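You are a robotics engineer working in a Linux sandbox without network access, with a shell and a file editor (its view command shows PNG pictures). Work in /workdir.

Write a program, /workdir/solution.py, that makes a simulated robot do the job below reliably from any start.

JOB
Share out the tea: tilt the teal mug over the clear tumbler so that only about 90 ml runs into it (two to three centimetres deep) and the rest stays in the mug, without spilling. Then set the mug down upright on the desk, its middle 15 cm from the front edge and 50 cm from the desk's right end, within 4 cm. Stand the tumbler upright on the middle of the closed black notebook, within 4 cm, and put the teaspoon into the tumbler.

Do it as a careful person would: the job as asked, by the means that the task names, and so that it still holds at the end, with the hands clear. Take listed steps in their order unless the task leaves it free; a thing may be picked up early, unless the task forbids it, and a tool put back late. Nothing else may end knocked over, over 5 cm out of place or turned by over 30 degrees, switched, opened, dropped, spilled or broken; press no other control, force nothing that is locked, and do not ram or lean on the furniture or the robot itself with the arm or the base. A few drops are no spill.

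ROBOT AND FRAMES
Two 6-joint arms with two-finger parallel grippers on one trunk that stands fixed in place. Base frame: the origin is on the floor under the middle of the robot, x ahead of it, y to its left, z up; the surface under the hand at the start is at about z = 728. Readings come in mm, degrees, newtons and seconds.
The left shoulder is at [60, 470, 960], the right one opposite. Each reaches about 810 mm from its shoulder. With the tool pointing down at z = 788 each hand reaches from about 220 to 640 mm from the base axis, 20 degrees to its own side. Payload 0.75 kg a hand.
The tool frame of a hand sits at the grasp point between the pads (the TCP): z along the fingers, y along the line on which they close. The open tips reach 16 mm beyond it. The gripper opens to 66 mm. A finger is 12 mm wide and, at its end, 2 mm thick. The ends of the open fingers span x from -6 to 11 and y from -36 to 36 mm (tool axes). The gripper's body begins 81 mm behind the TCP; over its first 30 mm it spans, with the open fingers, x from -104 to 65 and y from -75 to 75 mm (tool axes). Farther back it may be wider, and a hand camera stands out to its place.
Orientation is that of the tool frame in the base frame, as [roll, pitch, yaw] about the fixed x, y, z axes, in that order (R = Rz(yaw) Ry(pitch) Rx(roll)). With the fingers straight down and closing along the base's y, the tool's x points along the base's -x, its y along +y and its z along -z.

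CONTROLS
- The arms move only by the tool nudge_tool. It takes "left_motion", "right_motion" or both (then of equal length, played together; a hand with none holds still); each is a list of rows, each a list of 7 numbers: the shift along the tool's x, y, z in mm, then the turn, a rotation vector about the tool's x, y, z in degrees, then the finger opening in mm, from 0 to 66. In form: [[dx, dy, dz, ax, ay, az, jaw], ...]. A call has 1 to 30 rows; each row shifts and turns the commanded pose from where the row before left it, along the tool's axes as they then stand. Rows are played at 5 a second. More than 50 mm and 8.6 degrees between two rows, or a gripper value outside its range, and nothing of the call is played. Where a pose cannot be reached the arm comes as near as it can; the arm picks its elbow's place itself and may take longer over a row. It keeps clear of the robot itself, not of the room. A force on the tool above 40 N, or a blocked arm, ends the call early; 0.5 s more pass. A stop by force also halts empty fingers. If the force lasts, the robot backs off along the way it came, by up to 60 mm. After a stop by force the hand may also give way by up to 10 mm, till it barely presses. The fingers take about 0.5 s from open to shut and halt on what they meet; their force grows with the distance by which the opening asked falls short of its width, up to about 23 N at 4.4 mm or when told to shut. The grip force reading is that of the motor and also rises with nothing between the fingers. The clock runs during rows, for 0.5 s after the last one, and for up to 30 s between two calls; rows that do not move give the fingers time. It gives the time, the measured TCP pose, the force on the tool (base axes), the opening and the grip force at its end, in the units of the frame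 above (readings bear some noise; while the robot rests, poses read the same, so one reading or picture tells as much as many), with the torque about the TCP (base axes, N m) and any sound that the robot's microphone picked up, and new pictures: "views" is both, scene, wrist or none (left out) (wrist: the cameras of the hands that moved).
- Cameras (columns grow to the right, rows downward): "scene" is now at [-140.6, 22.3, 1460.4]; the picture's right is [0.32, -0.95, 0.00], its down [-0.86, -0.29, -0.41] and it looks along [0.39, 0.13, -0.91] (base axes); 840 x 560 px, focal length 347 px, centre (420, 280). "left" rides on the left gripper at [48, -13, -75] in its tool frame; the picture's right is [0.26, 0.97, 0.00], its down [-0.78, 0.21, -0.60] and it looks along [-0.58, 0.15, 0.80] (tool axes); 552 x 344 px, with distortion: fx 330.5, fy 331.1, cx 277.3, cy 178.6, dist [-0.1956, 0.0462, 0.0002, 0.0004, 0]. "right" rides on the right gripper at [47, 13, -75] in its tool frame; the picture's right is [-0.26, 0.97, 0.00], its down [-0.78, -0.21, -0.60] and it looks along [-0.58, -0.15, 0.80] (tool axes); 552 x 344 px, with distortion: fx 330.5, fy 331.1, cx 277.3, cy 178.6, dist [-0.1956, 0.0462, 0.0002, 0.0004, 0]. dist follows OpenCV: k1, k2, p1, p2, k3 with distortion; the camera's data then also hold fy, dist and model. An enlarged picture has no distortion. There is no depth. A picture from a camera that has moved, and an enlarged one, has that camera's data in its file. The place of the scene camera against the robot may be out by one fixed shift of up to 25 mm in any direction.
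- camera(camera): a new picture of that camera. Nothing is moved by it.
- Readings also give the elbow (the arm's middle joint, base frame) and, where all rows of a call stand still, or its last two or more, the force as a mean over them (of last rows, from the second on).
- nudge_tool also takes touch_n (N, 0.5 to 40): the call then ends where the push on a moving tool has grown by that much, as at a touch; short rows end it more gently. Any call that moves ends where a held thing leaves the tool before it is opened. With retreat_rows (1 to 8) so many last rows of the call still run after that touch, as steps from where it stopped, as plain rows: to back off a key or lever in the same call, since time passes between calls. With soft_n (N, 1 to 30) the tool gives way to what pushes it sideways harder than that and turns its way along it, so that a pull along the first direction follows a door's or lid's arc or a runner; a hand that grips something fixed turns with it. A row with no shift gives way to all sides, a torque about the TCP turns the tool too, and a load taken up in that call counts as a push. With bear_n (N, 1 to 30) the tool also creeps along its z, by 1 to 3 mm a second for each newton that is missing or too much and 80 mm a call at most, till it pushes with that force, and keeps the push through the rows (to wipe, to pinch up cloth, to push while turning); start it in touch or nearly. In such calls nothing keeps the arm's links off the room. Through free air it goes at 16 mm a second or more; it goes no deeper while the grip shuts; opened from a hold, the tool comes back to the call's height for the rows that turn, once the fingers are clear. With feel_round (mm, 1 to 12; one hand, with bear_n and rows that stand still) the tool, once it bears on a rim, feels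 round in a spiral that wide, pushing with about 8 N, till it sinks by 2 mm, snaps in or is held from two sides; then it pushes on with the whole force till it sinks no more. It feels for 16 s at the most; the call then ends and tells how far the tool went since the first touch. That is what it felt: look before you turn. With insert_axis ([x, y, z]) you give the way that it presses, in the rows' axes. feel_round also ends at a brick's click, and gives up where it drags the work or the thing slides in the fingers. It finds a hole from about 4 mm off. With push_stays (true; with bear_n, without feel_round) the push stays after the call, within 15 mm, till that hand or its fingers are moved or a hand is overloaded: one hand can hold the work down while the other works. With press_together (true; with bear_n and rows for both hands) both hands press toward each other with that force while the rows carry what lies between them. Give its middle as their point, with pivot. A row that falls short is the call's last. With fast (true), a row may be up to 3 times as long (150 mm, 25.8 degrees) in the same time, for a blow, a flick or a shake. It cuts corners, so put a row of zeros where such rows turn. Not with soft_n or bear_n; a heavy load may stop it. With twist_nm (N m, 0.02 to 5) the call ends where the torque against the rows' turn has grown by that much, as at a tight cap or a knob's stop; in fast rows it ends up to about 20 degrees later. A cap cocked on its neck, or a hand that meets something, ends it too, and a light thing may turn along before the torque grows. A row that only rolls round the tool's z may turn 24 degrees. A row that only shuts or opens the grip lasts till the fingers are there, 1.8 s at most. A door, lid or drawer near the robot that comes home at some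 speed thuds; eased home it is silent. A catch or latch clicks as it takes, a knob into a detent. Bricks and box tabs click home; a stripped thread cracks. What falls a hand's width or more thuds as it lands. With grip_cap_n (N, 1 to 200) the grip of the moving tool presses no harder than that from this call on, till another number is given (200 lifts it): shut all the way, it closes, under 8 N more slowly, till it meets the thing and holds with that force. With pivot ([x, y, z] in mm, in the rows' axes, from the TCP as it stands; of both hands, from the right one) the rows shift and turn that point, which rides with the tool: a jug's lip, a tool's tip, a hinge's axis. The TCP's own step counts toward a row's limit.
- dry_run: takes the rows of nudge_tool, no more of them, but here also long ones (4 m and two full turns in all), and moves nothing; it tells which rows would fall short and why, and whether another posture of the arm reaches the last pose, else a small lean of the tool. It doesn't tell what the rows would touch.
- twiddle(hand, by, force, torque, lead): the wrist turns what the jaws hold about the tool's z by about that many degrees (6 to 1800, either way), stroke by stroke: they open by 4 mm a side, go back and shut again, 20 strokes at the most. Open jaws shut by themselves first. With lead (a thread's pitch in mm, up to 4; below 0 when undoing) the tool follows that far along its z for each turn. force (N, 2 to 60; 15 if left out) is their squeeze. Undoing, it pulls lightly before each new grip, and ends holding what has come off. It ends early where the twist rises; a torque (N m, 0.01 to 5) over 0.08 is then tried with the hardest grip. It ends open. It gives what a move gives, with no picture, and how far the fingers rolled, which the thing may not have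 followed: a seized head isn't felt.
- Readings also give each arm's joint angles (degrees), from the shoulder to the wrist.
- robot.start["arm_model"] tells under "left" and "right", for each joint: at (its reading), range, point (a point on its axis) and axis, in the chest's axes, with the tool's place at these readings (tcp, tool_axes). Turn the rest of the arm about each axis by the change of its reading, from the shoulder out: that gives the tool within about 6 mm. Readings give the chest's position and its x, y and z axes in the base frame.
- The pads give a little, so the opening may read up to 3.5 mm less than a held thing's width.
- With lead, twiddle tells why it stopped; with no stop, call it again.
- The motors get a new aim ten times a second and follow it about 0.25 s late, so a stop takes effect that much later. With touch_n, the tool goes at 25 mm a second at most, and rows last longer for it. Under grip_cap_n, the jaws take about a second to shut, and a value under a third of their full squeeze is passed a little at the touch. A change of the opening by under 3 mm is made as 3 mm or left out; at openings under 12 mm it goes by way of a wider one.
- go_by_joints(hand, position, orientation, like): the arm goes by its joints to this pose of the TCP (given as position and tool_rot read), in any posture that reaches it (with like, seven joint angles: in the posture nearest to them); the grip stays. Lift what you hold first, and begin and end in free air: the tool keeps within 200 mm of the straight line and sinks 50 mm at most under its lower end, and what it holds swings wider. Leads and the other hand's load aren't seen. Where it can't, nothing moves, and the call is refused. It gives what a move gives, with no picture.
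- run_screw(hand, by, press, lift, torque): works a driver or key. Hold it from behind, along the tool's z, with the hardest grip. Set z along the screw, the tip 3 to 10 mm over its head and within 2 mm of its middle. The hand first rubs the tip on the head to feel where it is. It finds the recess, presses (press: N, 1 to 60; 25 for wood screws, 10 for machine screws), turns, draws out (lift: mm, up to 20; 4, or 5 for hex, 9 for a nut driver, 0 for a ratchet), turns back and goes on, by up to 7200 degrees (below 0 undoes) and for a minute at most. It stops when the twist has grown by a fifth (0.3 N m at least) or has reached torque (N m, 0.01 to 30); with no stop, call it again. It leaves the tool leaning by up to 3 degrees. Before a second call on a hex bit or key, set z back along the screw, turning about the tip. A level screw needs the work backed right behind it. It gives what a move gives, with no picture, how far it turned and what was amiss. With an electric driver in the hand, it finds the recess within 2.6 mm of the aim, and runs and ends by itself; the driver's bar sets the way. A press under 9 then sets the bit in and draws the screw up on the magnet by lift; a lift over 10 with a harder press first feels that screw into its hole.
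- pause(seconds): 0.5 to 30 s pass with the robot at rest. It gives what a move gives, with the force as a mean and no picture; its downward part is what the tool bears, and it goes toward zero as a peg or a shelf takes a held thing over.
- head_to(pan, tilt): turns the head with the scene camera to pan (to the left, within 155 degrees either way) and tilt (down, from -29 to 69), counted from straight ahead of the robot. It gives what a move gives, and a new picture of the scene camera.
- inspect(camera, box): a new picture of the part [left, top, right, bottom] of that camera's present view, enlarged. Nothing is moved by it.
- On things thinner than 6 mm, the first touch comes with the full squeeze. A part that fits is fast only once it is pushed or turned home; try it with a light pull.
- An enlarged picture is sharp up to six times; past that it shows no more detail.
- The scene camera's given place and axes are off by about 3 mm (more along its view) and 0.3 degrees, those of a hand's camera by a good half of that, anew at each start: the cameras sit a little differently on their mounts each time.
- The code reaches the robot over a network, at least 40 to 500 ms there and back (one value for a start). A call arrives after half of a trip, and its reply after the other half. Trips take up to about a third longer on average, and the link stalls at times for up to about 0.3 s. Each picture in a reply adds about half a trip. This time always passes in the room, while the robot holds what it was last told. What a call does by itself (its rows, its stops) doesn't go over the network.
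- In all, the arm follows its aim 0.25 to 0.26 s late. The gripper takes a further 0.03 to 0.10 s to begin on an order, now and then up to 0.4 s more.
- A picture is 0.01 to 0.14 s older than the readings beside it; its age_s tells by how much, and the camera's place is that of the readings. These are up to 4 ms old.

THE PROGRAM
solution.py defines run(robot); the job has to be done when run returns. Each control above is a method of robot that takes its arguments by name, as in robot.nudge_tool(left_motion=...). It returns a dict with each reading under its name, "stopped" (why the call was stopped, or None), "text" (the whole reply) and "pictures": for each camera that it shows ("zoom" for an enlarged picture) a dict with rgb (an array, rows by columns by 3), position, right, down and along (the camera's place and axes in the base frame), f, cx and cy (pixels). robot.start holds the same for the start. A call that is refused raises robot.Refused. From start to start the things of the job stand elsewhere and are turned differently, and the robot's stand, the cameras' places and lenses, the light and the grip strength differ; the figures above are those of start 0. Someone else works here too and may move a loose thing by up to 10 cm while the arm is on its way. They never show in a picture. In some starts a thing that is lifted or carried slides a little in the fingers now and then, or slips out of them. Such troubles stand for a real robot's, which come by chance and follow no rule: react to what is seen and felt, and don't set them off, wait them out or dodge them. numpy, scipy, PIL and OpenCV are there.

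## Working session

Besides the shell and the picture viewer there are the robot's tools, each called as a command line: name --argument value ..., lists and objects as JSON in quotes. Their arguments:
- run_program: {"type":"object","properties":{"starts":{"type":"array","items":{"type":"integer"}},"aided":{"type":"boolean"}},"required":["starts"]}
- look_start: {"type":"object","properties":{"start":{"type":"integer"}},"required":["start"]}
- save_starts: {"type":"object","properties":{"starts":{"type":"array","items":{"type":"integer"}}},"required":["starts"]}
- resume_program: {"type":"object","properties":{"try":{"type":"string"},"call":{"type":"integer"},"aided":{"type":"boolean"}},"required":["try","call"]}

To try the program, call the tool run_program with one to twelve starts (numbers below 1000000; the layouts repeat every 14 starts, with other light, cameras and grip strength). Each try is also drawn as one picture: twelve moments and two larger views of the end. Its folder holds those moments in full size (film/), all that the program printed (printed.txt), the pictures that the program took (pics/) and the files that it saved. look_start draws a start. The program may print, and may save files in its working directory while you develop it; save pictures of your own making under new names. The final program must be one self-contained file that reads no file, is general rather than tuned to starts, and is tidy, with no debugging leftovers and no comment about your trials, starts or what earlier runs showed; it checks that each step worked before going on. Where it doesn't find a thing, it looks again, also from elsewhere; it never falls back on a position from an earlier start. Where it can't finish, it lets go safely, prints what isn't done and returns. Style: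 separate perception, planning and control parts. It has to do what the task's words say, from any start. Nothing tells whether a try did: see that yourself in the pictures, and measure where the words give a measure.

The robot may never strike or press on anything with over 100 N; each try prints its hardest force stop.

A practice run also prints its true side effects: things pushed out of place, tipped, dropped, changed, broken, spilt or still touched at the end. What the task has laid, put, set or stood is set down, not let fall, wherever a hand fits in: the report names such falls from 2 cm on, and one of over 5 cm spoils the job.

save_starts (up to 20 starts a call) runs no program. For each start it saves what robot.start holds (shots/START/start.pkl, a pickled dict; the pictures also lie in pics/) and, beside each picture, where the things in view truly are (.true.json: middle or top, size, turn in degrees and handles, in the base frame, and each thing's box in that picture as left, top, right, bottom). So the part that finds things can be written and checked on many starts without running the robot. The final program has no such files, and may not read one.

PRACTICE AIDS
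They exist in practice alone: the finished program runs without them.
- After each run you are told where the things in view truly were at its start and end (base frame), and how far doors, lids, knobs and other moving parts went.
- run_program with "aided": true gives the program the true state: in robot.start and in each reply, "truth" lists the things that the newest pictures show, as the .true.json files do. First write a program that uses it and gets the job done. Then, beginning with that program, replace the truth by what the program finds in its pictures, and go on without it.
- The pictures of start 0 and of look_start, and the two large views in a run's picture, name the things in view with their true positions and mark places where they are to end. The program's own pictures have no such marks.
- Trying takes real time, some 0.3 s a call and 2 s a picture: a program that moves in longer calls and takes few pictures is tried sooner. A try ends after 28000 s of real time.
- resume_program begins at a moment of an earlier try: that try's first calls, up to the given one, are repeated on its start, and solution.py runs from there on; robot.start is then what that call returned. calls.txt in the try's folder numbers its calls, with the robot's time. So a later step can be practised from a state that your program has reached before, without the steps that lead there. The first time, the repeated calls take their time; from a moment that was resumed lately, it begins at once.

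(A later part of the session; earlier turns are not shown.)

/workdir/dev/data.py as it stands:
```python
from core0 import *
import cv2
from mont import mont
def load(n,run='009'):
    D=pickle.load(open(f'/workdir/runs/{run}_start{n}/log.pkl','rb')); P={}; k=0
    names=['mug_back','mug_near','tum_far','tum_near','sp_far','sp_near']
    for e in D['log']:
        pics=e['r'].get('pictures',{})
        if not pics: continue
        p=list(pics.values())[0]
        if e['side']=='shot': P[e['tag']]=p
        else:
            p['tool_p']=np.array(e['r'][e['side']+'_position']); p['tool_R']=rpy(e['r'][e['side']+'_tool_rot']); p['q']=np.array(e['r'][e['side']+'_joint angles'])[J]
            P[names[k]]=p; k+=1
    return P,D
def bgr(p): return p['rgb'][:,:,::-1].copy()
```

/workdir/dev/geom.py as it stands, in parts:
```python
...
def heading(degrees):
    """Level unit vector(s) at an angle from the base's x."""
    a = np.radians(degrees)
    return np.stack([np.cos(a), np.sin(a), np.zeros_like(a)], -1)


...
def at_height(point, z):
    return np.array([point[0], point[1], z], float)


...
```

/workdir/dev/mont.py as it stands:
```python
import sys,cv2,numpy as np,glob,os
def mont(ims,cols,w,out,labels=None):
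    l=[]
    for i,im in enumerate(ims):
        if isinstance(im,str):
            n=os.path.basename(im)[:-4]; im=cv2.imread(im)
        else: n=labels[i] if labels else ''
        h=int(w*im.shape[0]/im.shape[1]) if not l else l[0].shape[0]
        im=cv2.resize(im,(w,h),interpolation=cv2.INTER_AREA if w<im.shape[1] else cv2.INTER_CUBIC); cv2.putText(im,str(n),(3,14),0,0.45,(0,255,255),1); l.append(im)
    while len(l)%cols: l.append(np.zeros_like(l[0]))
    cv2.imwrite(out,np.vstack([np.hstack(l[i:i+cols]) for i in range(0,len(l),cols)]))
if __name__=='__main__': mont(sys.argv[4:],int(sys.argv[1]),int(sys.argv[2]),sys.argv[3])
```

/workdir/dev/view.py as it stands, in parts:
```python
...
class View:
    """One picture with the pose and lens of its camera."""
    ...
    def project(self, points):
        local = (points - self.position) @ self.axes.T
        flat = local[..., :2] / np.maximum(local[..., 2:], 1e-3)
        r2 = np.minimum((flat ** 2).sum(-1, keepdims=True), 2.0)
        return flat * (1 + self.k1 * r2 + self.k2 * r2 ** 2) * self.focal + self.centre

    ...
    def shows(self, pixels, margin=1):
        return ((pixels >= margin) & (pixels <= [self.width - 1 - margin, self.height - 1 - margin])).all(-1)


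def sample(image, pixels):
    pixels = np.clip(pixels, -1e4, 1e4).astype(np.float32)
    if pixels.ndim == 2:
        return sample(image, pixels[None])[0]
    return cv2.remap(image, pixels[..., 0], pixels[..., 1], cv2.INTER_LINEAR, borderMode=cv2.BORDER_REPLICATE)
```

run_program --starts '[0,3,5]' --aided true

```text
start 0: the program ran to its end; ended at 98 s after 62 calls; force stops 0; side effects: none; picture: runs/012_start0/film.png
truly, at the start (base frame, mm): mug middle [378.0, -285.0, 775.0], turned -93.0 degrees; tumbler middle [289.0, -140.0, 774.0], turned -37.0 degrees; desk front top [335.0, -100.0, 728.0], turned -90.0 degrees; notebook middle [371.0, 76.0, 734.0], turned 149.0 degrees; teaspoon middle [320.0, 323.0, 735.0], turned -180.0 degrees; memory card middle [496.0, -168.0, 729.0], turned -78.0 degrees; monitor power button middle [671.0, -215.0, 868.0], slid to -0.0 (shut 0.0, open 2.0); enter key middle [534.0, -110.0, 736.0], slid to -0.0 (shut 0.0, open 2.0); keypad point key middle [534.0, -92.0, 736.0], slid to -0.0 (shut 0.0, open 2.0); usb stick middle [579.0, -172.0, 732.0], turned -105.0 degrees; keypad three key middle [552.0, -92.0, 738.0], slid to -0.0 (shut 0.0, open 2.0); wireless mouse middle [595.0, -338.0, 752.0], turned -104.0 degrees; keypad zero key middle [533.0, -66.0, 736.0], slid to -0.0 (shut 0.0, open 2.0); keypad plus key middle [571.0, -109.0, 739.0], slid to -0.0 (shut 0.0, open 2.0); keypad two key middle [552.0, -74.0, 738.0], slid to -0.0 (shut 0.0, open 2.0); keypad six key middle [571.0, -91.0, 739.0], slid to -0.0 (shut 0.0, open 2.0)
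truly, at the end (base frame, mm): mug middle [378.0, -285.0, 775.0], turned -93.0 degrees; tumbler middle [289.0, -140.0, 774.0], turned -37.0 degrees; desk front top [335.0, -100.0, 728.0], turned -90.0 degrees; notebook middle [371.0, 76.0, 734.0], turned 149.0 degrees; teaspoon middle [320.0, 323.0, 735.0], turned -180.0 degrees; condenser microphone middle [550.0, -530.0, 738.0], turned 87.0 degrees; ctrl key middle [527.0, 258.0, 736.0], slid to -0.0 (shut 0.0, open 2.0); microfibre cloth middle [379.0, 694.0, 731.0], its own corners [[214.0, 864.0, 731.0], [212.0, 540.0, 732.0], [535.0, 532.0, 731.0], [537.0, 855.0, 733.0]], 100% lying open; opt key middle [527.0, 235.0, 736.0], slid to -0.0 (shut 0.0, open 2.0); headphone volume knob middle [668.0, -490.0, 849.0], turned to 0.0 degrees (shut 0.0, open 270.0); shift key middle [545.0, 251.0, 738.0], slid to -0.0 (shut 0.0, open 2.0); wireless mouse middle [595.0, -338.0, 752.0], turned -104.0 degrees; main volume knob middle [673.0, -461.0, 842.0], turned to 45.0 degrees (shut 0.0, open 270.0); mouse pad middle [580.0, -346.0, 729.0], turned -98.0 degrees; right mouse button middle [619.0, -360.0, 762.0], slid to -0.0 (shut 0.0, open 1.0); alt key middle [528.0, 213.0, 736.0], slid to -0.0 (shut 0.0, open 2.0)
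truly, parts that move: monitor power button slides from 0 (shut) to 2 (open) mm: -0 at the start, -0 to -0 on the way, -0 at the end; enter key slides from 0 (shut) to 2 (open) mm: -0 at the start, -0 to -0 on the way, -0 at the end; keypad point key slides from 0 (shut) to 2 (open) mm: -0 at the start, -0 to -0 on the way, -0 at the end; keypad three key slides from 0 (shut) to 2 (open) mm: -0 at the start, -0 to -0 on the way, -0 at the end; keypad zero key slides from 0 (shut) to 2 (open) mm: -0 at the start, -0 to -0 on the way, -0 at the end; keypad plus key slides from 0 (shut) to 2 (open) mm: -0 at the start, -0 to -0 on the way, -0 at the end; keypad two key slides from 0 (shut) to 2 (open) mm: -0 at the start, -0 to -0 on the way, -0 at the end; keypad six key slides from 0 (shut) to 2 (open) mm: -0 at the start, -0 to -0 on the way, -0 at the end
[43. 26. 84.  0. 70. 40.] [ 30.   1. 134.  -0.  46. -30.] [ 12. -23. 115.   0.  88.  -0.] [ 43.  26.  84.  -0.  70. -40.] [ 30.   1. 134.   0.  46.  30.] [ 12. -23. 115.  -0.  88.  -0.]

start 3: the program ran to its end; ended at 106 s after 62 calls; force stops 0; side effects: none; picture: runs/012_start3/film.png
truly, at the start (base frame, mm): mug middle [407.0, -176.0, 775.0], turned 176.0 degrees; tumbler middle [445.0, -37.0, 774.0], turned 7.0 degrees; desk front top [385.0, -100.0, 728.0], turned -90.0 degrees; notebook middle [378.0, 135.0, 734.0], turned 93.0 degrees; teaspoon middle [452.0, 296.0, 735.0], turned -56.0 degrees
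truly, at the end (base frame, mm): mug middle [407.0, -176.0, 775.0], turned 176.0 degrees; tumbler middle [445.0, -37.0, 774.0], turned 7.0 degrees; desk front top [385.0, -100.0, 728.0], turned -90.0 degrees; notebook middle [378.0, 135.0, 734.0], turned 93.0 degrees; teaspoon middle [452.0, 296.0, 735.0], turned -56.0 degrees; microfibre cloth middle [429.0, 694.0, 731.0], its own corners [[264.0, 864.0, 731.0], [262.0, 540.0, 732.0], [585.0, 532.0, 731.0], [587.0, 855.0, 733.0]], 100% lying open; right speaker power switch middle [719.0, -483.0, 1109.0], turned to -11.0 degrees (shut -11.0, open 11.0); condenser microphone middle [600.0, -530.0, 738.0], turned 87.0 degrees; ctrl key middle [577.0, 258.0, 736.0], slid to -0.0 (shut 0.0, open 2.0)
truly, parts that move: enter key slides from 0 (shut) to 2 (open) mm: -0 at the start, -0 to -0 on the way, -0 at the end; keypad point key slides from 0 (shut) to 2 (open) mm: -0 at the start, -0 to -0 on the way, -0 at the end; keypad zero key slides from 0 (shut) to 2 (open) mm: -0 at the start, -0 to -0 on the way, -0 at the end; keypad equals key slides from 0 (shut) to 2 (open) mm: -0 at the start, -0 to -0 on the way, -0 at the end; keypad three key slides from 0 (shut) to 2 (open) mm: -0 at the start, -0 to -0 on the way, -0 at the end; keypad two key slides from 0 (shut) to 2 (open) mm: -0 at the start, -0 to -0 on the way, -0 at the end; right key slides from 0 (shut) to 2 (open) mm: -0 at the start, -0 to -0 on the way, -0 at the end; keypad one key slides from 0 (shut) to 2 (open) mm: -0 at the start, -0 to -0 on the way, -0 at the end
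[43. 26. 84.  0. 70. 40.] [ 30.   1. 134.  -0.  46. -30.] [ 12. -23. 115.   0.  88.  -0.] [ 43.  26.  84.  -0.  70. -40.] [ 30.   1. 134.   0.  46.  30.] [ 12. -23. 115.   0.  88.  -0.]

start 5: the program ran to its end; ended at 107 s after 62 calls; force stops 0; side effects: none; picture: runs/012_start5/film.png
truly, at the start (base frame, mm): mug middle [446.0, -212.0, 775.0], turned 86.0 degrees; tumbler middle [338.0, -93.0, 774.0], turned -162.0 degrees; desk front top [385.0, -100.0, 728.0], turned -90.0 degrees; notebook middle [360.0, 96.0, 734.0], turned -82.0 degrees; teaspoon middle [289.0, 328.0, 735.0], turned -66.0 degrees; memory card middle [546.0, -168.0, 729.0], turned -78.0 degrees; monitor power button middle [721.0, -215.0, 868.0], slid to -0.0 (shut 0.0, open 2.0); wireless mouse middle [645.0, -338.0, 752.0], turned -104.0 degrees; usb stick middle [629.0, -172.0, 732.0], turned -105.0 degrees; right speaker power switch middle [720.0, -483.0, 1109.0], turned to -11.0 degrees (shut -11.0, open 11.0); mouse pad middle [630.0, -346.0, 729.0], turned -98.0 degrees; keypad zero key middle [583.0, -65.0, 736.0], slid to -0.0 (shut 0.0, open 2.0); left mouse button middle [677.0, -330.0, 762.0], slid to -0.0 (shut 0.0, open 1.0); right mouse button middle [670.0, -360.0, 762.0], slid to -0.0 (shut 0.0, open 1.0); input one release tab middle [751.0, -310.0, 857.0], turned to -0.0 degrees (shut 0.0, open 30.0); input one gain knob middle [746.0, -330.0, 849.0], turned to 0.0 degrees (shut 0.0, open 270.0)
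truly, at the end (base frame, mm): mug middle [446.0, -212.0, 775.0], turned 86.0 degrees; tumbler middle [338.0, -93.0, 774.0], turned -162.0 degrees; desk front top [385.0, -100.0, 728.0], turned -90.0 degrees; notebook middle [360.0, 96.0, 734.0], turned -82.0 degrees; teaspoon middle [289.0, 328.0, 735.0], turned -66.0 degrees; microfibre cloth middle [429.0, 694.0, 731.0], its own corners [[263.0, 864.0, 731.0], [261.0, 540.0, 732.0], [584.0, 532.0, 731.0], [586.0, 855.0, 733.0]], 100% lying open; right speaker power switch middle [720.0, -483.0, 1109.0], turned to -11.0 degrees (shut -11.0, open 11.0); condenser microphone middle [600.0, -530.0, 738.0], turned 87.0 degrees
truly, parts that move: monitor power button slides from 0 (shut) to 2 (open) mm: -0 at the start, -0 to -0 on the way, -0 at the end; right speaker power switch turns from -11 (shut) to 11 (open) degrees: -11 at the start, -11 to -11 on the way, -11 at the end; keypad zero key slides from 0 (shut) to 2 (open) mm: -0 at the start, -0 to -0 on the way, -0 at the end; left mouse button slides from 0 (shut) to 1 (open) mm: -0 at the start, -0 to -0 on the way, -0 at the end; right mouse button slides from 0 (shut) to 1 (open) mm: -0 at the start, -0 to -0 on the way, -0 at the end; input one release tab turns from 0 (shut) to 30 (open) degrees: -0 at the start, -0 to -0 on the way, -0 at the end; input one gain knob turns from 0 (shut) to 270 (open) degrees: 0 at the start, 0 to 0 on the way, 0 at the end; right key slides from 0 (shut) to 2 (open) mm: -0 at the start, -0 to -0 on the way, -0 at the end
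[43. 26. 84.  0. 70. 40.] [ 30.   1. 134.  -0.  46. -30.] [ 12. -23. 115.   0.  88.  -0.] [ 43.  26.  84.  -0.  70. -40.] [ 30.   1. 134.   0.  46.  30.] [ 12. -23. 115.   0.  88.  -0.]
```

```bash
cd /workdir; python -c "
import pickle,numpy as np
np.set_printoptions(precision=2,suppress=True,linewidth=200)
s=np.array([1,-1,-1,1,1,1])
o=pickle.load(open('runs/012_start0/fr.pkl','rb'))
for e in o[:14]: print(e[0],e[1],(e[2]-e[3])*s)
for n in (0,3,5):
    o=pickle.load(open(f'runs/012_start{n}/fr.pkl','rb'))
    for k in range(0,56,14):
        off=np.array([(e[2]-e[3]) for e in o[k:k+14]])
        print(n,o[k][0],'band',(off[7]-off[3])*s/2,'bias',(off[7]+off[3])/2, 'band(4deg move)',(off[6]-off[4])*s/2)
"
```

```text
right 4 [0.05 1.72 0.59 0.43 0.34 0.13]
right 0 [-0.35 -0.68 -0.41  0.03 -0.36 -0.27]
right -0.5 [-0.25 -0.48 -0.51 -0.07 -0.36 -0.47]
right -1 [-0.25 -0.58 -0.21  0.03  0.04 -0.17]
right -4 [-0.05 -0.78 -0.21 -0.27 -0.26 -0.17]
right -2 [0.35 1.22 0.59 0.13 0.34 0.43]
right 0 [ 0.05  1.82  0.49  0.33  0.04 -0.07]
right 0.5 [0.05 1.82 0.49 0.33 0.24 0.23]
right 0 [-0.15  1.22 -0.11 -0.17 -0.16 -0.17]
right -0.5 [-0.05  0.72 -0.41  0.03 -0.26 -0.07]
right -1 [-0.15  0.22 -0.41 -0.07 -0.16 -0.07]
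right -1.5 [-0.15 -0.28 -0.11 -0.17  0.04 -0.17]
right -2 [-0.25 -0.68 -0.21 -0.17 -0.06 -0.07]
right -2.5 [-0.15 -0.48 -0.41 -0.27 -0.26 -0.27]
0 right band [0.15 1.2  0.35 0.15 0.1  0.2 ] bias [-0.1  -0.62 -0.14  0.18  0.14  0.03] band(4deg move) [0.05 1.3  0.35 0.3  0.15 0.05]
0 right band [0.1  0.85 0.5  0.1  0.3  0.  ] bias [-0.05 -0.17  0.12 -0.23 -0.07 -0.03] band(4deg move) [0.3  0.95 0.45 0.1  0.1  0.4 ]
0 left band [ 0.    1.1   0.45  0.25  0.05 -0.15] bias [ 0.08 -0.42 -0.17 -0.49  0.22  0.33] band(4deg move) [0.2  1.1  0.65 0.2  0.25 0.25]
0 left band [ 0.05  0.95  0.3   0.25 -0.1  -0.05] bias [-0.08 -0.07 -0.31 -1.02  0.37  0.49] band(4deg move) [ 0.15  0.95  0.25  0.45 -0.05 -0.1 ]
3 right band [ 0.2   1.35  0.15  0.1  -0.1   0.35] bias [ 0.15 -0.54 -0.01 -0.47 -0.12  0.48] band(4deg move) [0.25 1.05 0.6  0.15 0.35 0.15]
3 right band [ 0.2   0.9   0.3   0.15 -0.05  0.05] bias [ 0.27  0.11 -0.24 -0.98  0.22  0.84] band(4deg move) [0.15 0.8  0.45 0.3  0.2  0.15]
3 left band [0.2  1.25 0.25 0.15 0.   0.15] bias [-0.05 -0.67  0.17 -0.18 -0.27  0.2 ] band(4deg move) [0.15 1.25 0.35 0.4  0.15 0.1 ]
3 left band [0.15 0.85 0.5  0.25 0.3  0.05] bias [ 0.07 -0.25  0.   -0.82  0.04  0.44] band(4deg move) [0.25 0.85 0.55 0.3  0.3  0.25]
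5 right band [ 0.1   1.05  0.5   0.3   0.25 -0.05] bias [-0.05 -0.77  0.3   0.14 -0.3  -0.03] band(4deg move) [0.05 1.3  0.3  0.25 0.1  0.15]
5 right band [0.1  0.9  0.25 0.25 0.   0.1 ] bias [ 0.14 -0.11  0.05 -0.07  0.04  0.16] band(4deg move) [ 0.1   0.85  0.5   0.3   0.2  -0.05]
5 left band [ 0.2   1.3   0.1   0.05 -0.1   0.3 ] bias [ 0.07 -0.5  -0.04 -0.38  0.06  0.38] band(4deg move) [0.15 1.15 0.35 0.25 0.1  0.1 ]
5 left band [0.2  0.85 0.45 0.2  0.15 0.25] bias [ 0.26 -0.12 -0.01 -1.06  0.11  0.99] band(4deg move) [0.3  0.85 0.55 0.1  0.35 0.25]
```

```bash
cd /workdir/dev; cat > o1.py <<'E'
from fit import *
from data import load,mont
def ortho(v,c,ang,w,h,s,z):
    a,b=np.meshgrid((np.arange(w*s)+.5)/s-w/2,(np.arange(h*s)+.5)/s-h/2)
    X=at_height(c,z)+a[...,None]*heading(ang)+b[...,None]*heading(ang-90)
    return sample(v.rgb,v.project(X))[:,:,::-1].astype(np.uint8)
if __name__=='__main__':
  ims=[]
  for n in (3,4,5,7,8,9):
    P,D=load(n); t=D['T']['teaspoon']
    for k in ('left3','spoon','sp_far','sp_near'): ims.append(ortho(View(P[k]),t['centre'],t['yaw'],200,100,2,733))
  mont(ims,4,400,'/tmp/a.png')
E
python o1.py
```

```text
(no output)
```

View /tmp/a.png

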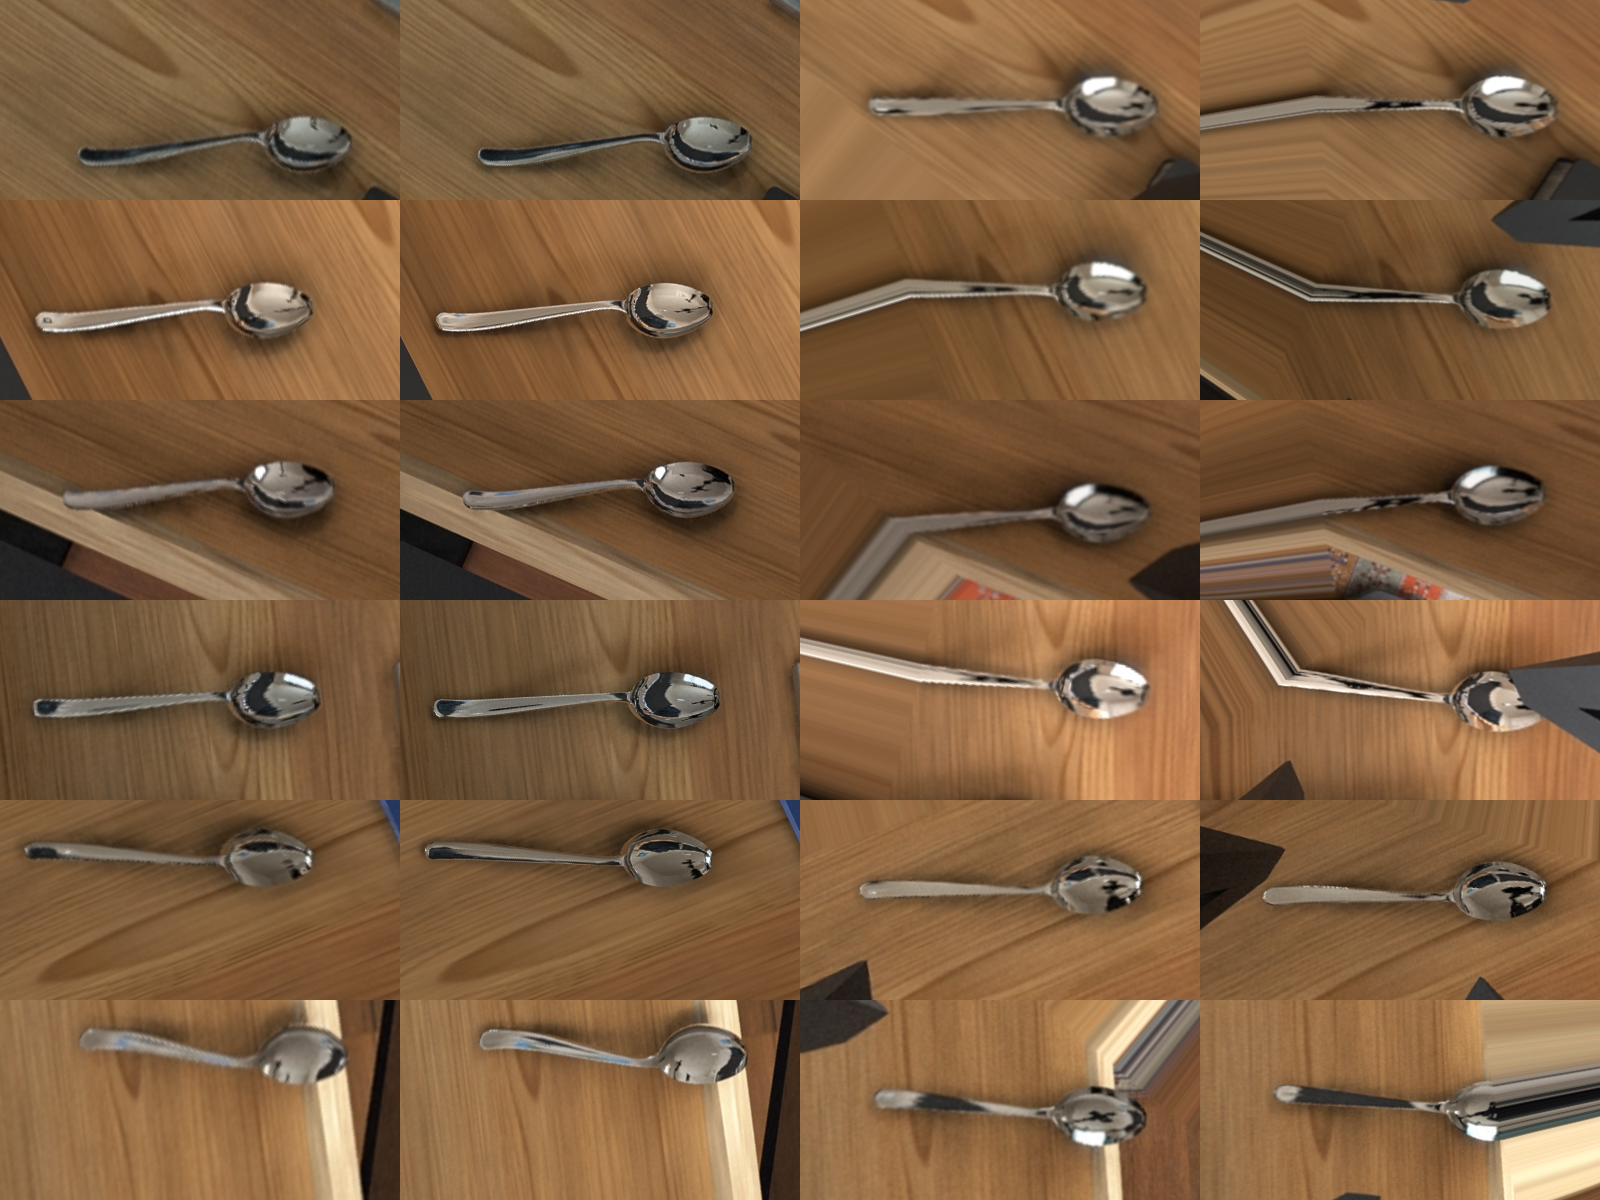

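```bash
cd /workdir/dev; cat > o2.py <<'E'
from o1 import *
def ortho2(v,c,ang,w,h,s,z):
    a,b=np.meshgrid((np.arange(int(w*s))+.5)/s-w/2,(np.arange(int(h*s))+.5)/s-h/2)
    X=at_height(c,z)+a[...,None]*heading(ang)+b[...,None]*heading(ang-90)
    u=v.project(X); return (sample(v.rgb,u)*v.shows(u)[...,None])[:,:,::-1].astype(np.uint8)
ims=[]
for n in (3,4,5,7,8,9):
    P,D=load(n)
    for k in ('wide','rightwide','mug_back'): ims.append(ortho2(View(P[k]),[300,-500],-90,1300,800,0.42,728))
mont(ims,3,546,'/tmp/a.png')
E
python o2.py
```

```text
(no output)
```

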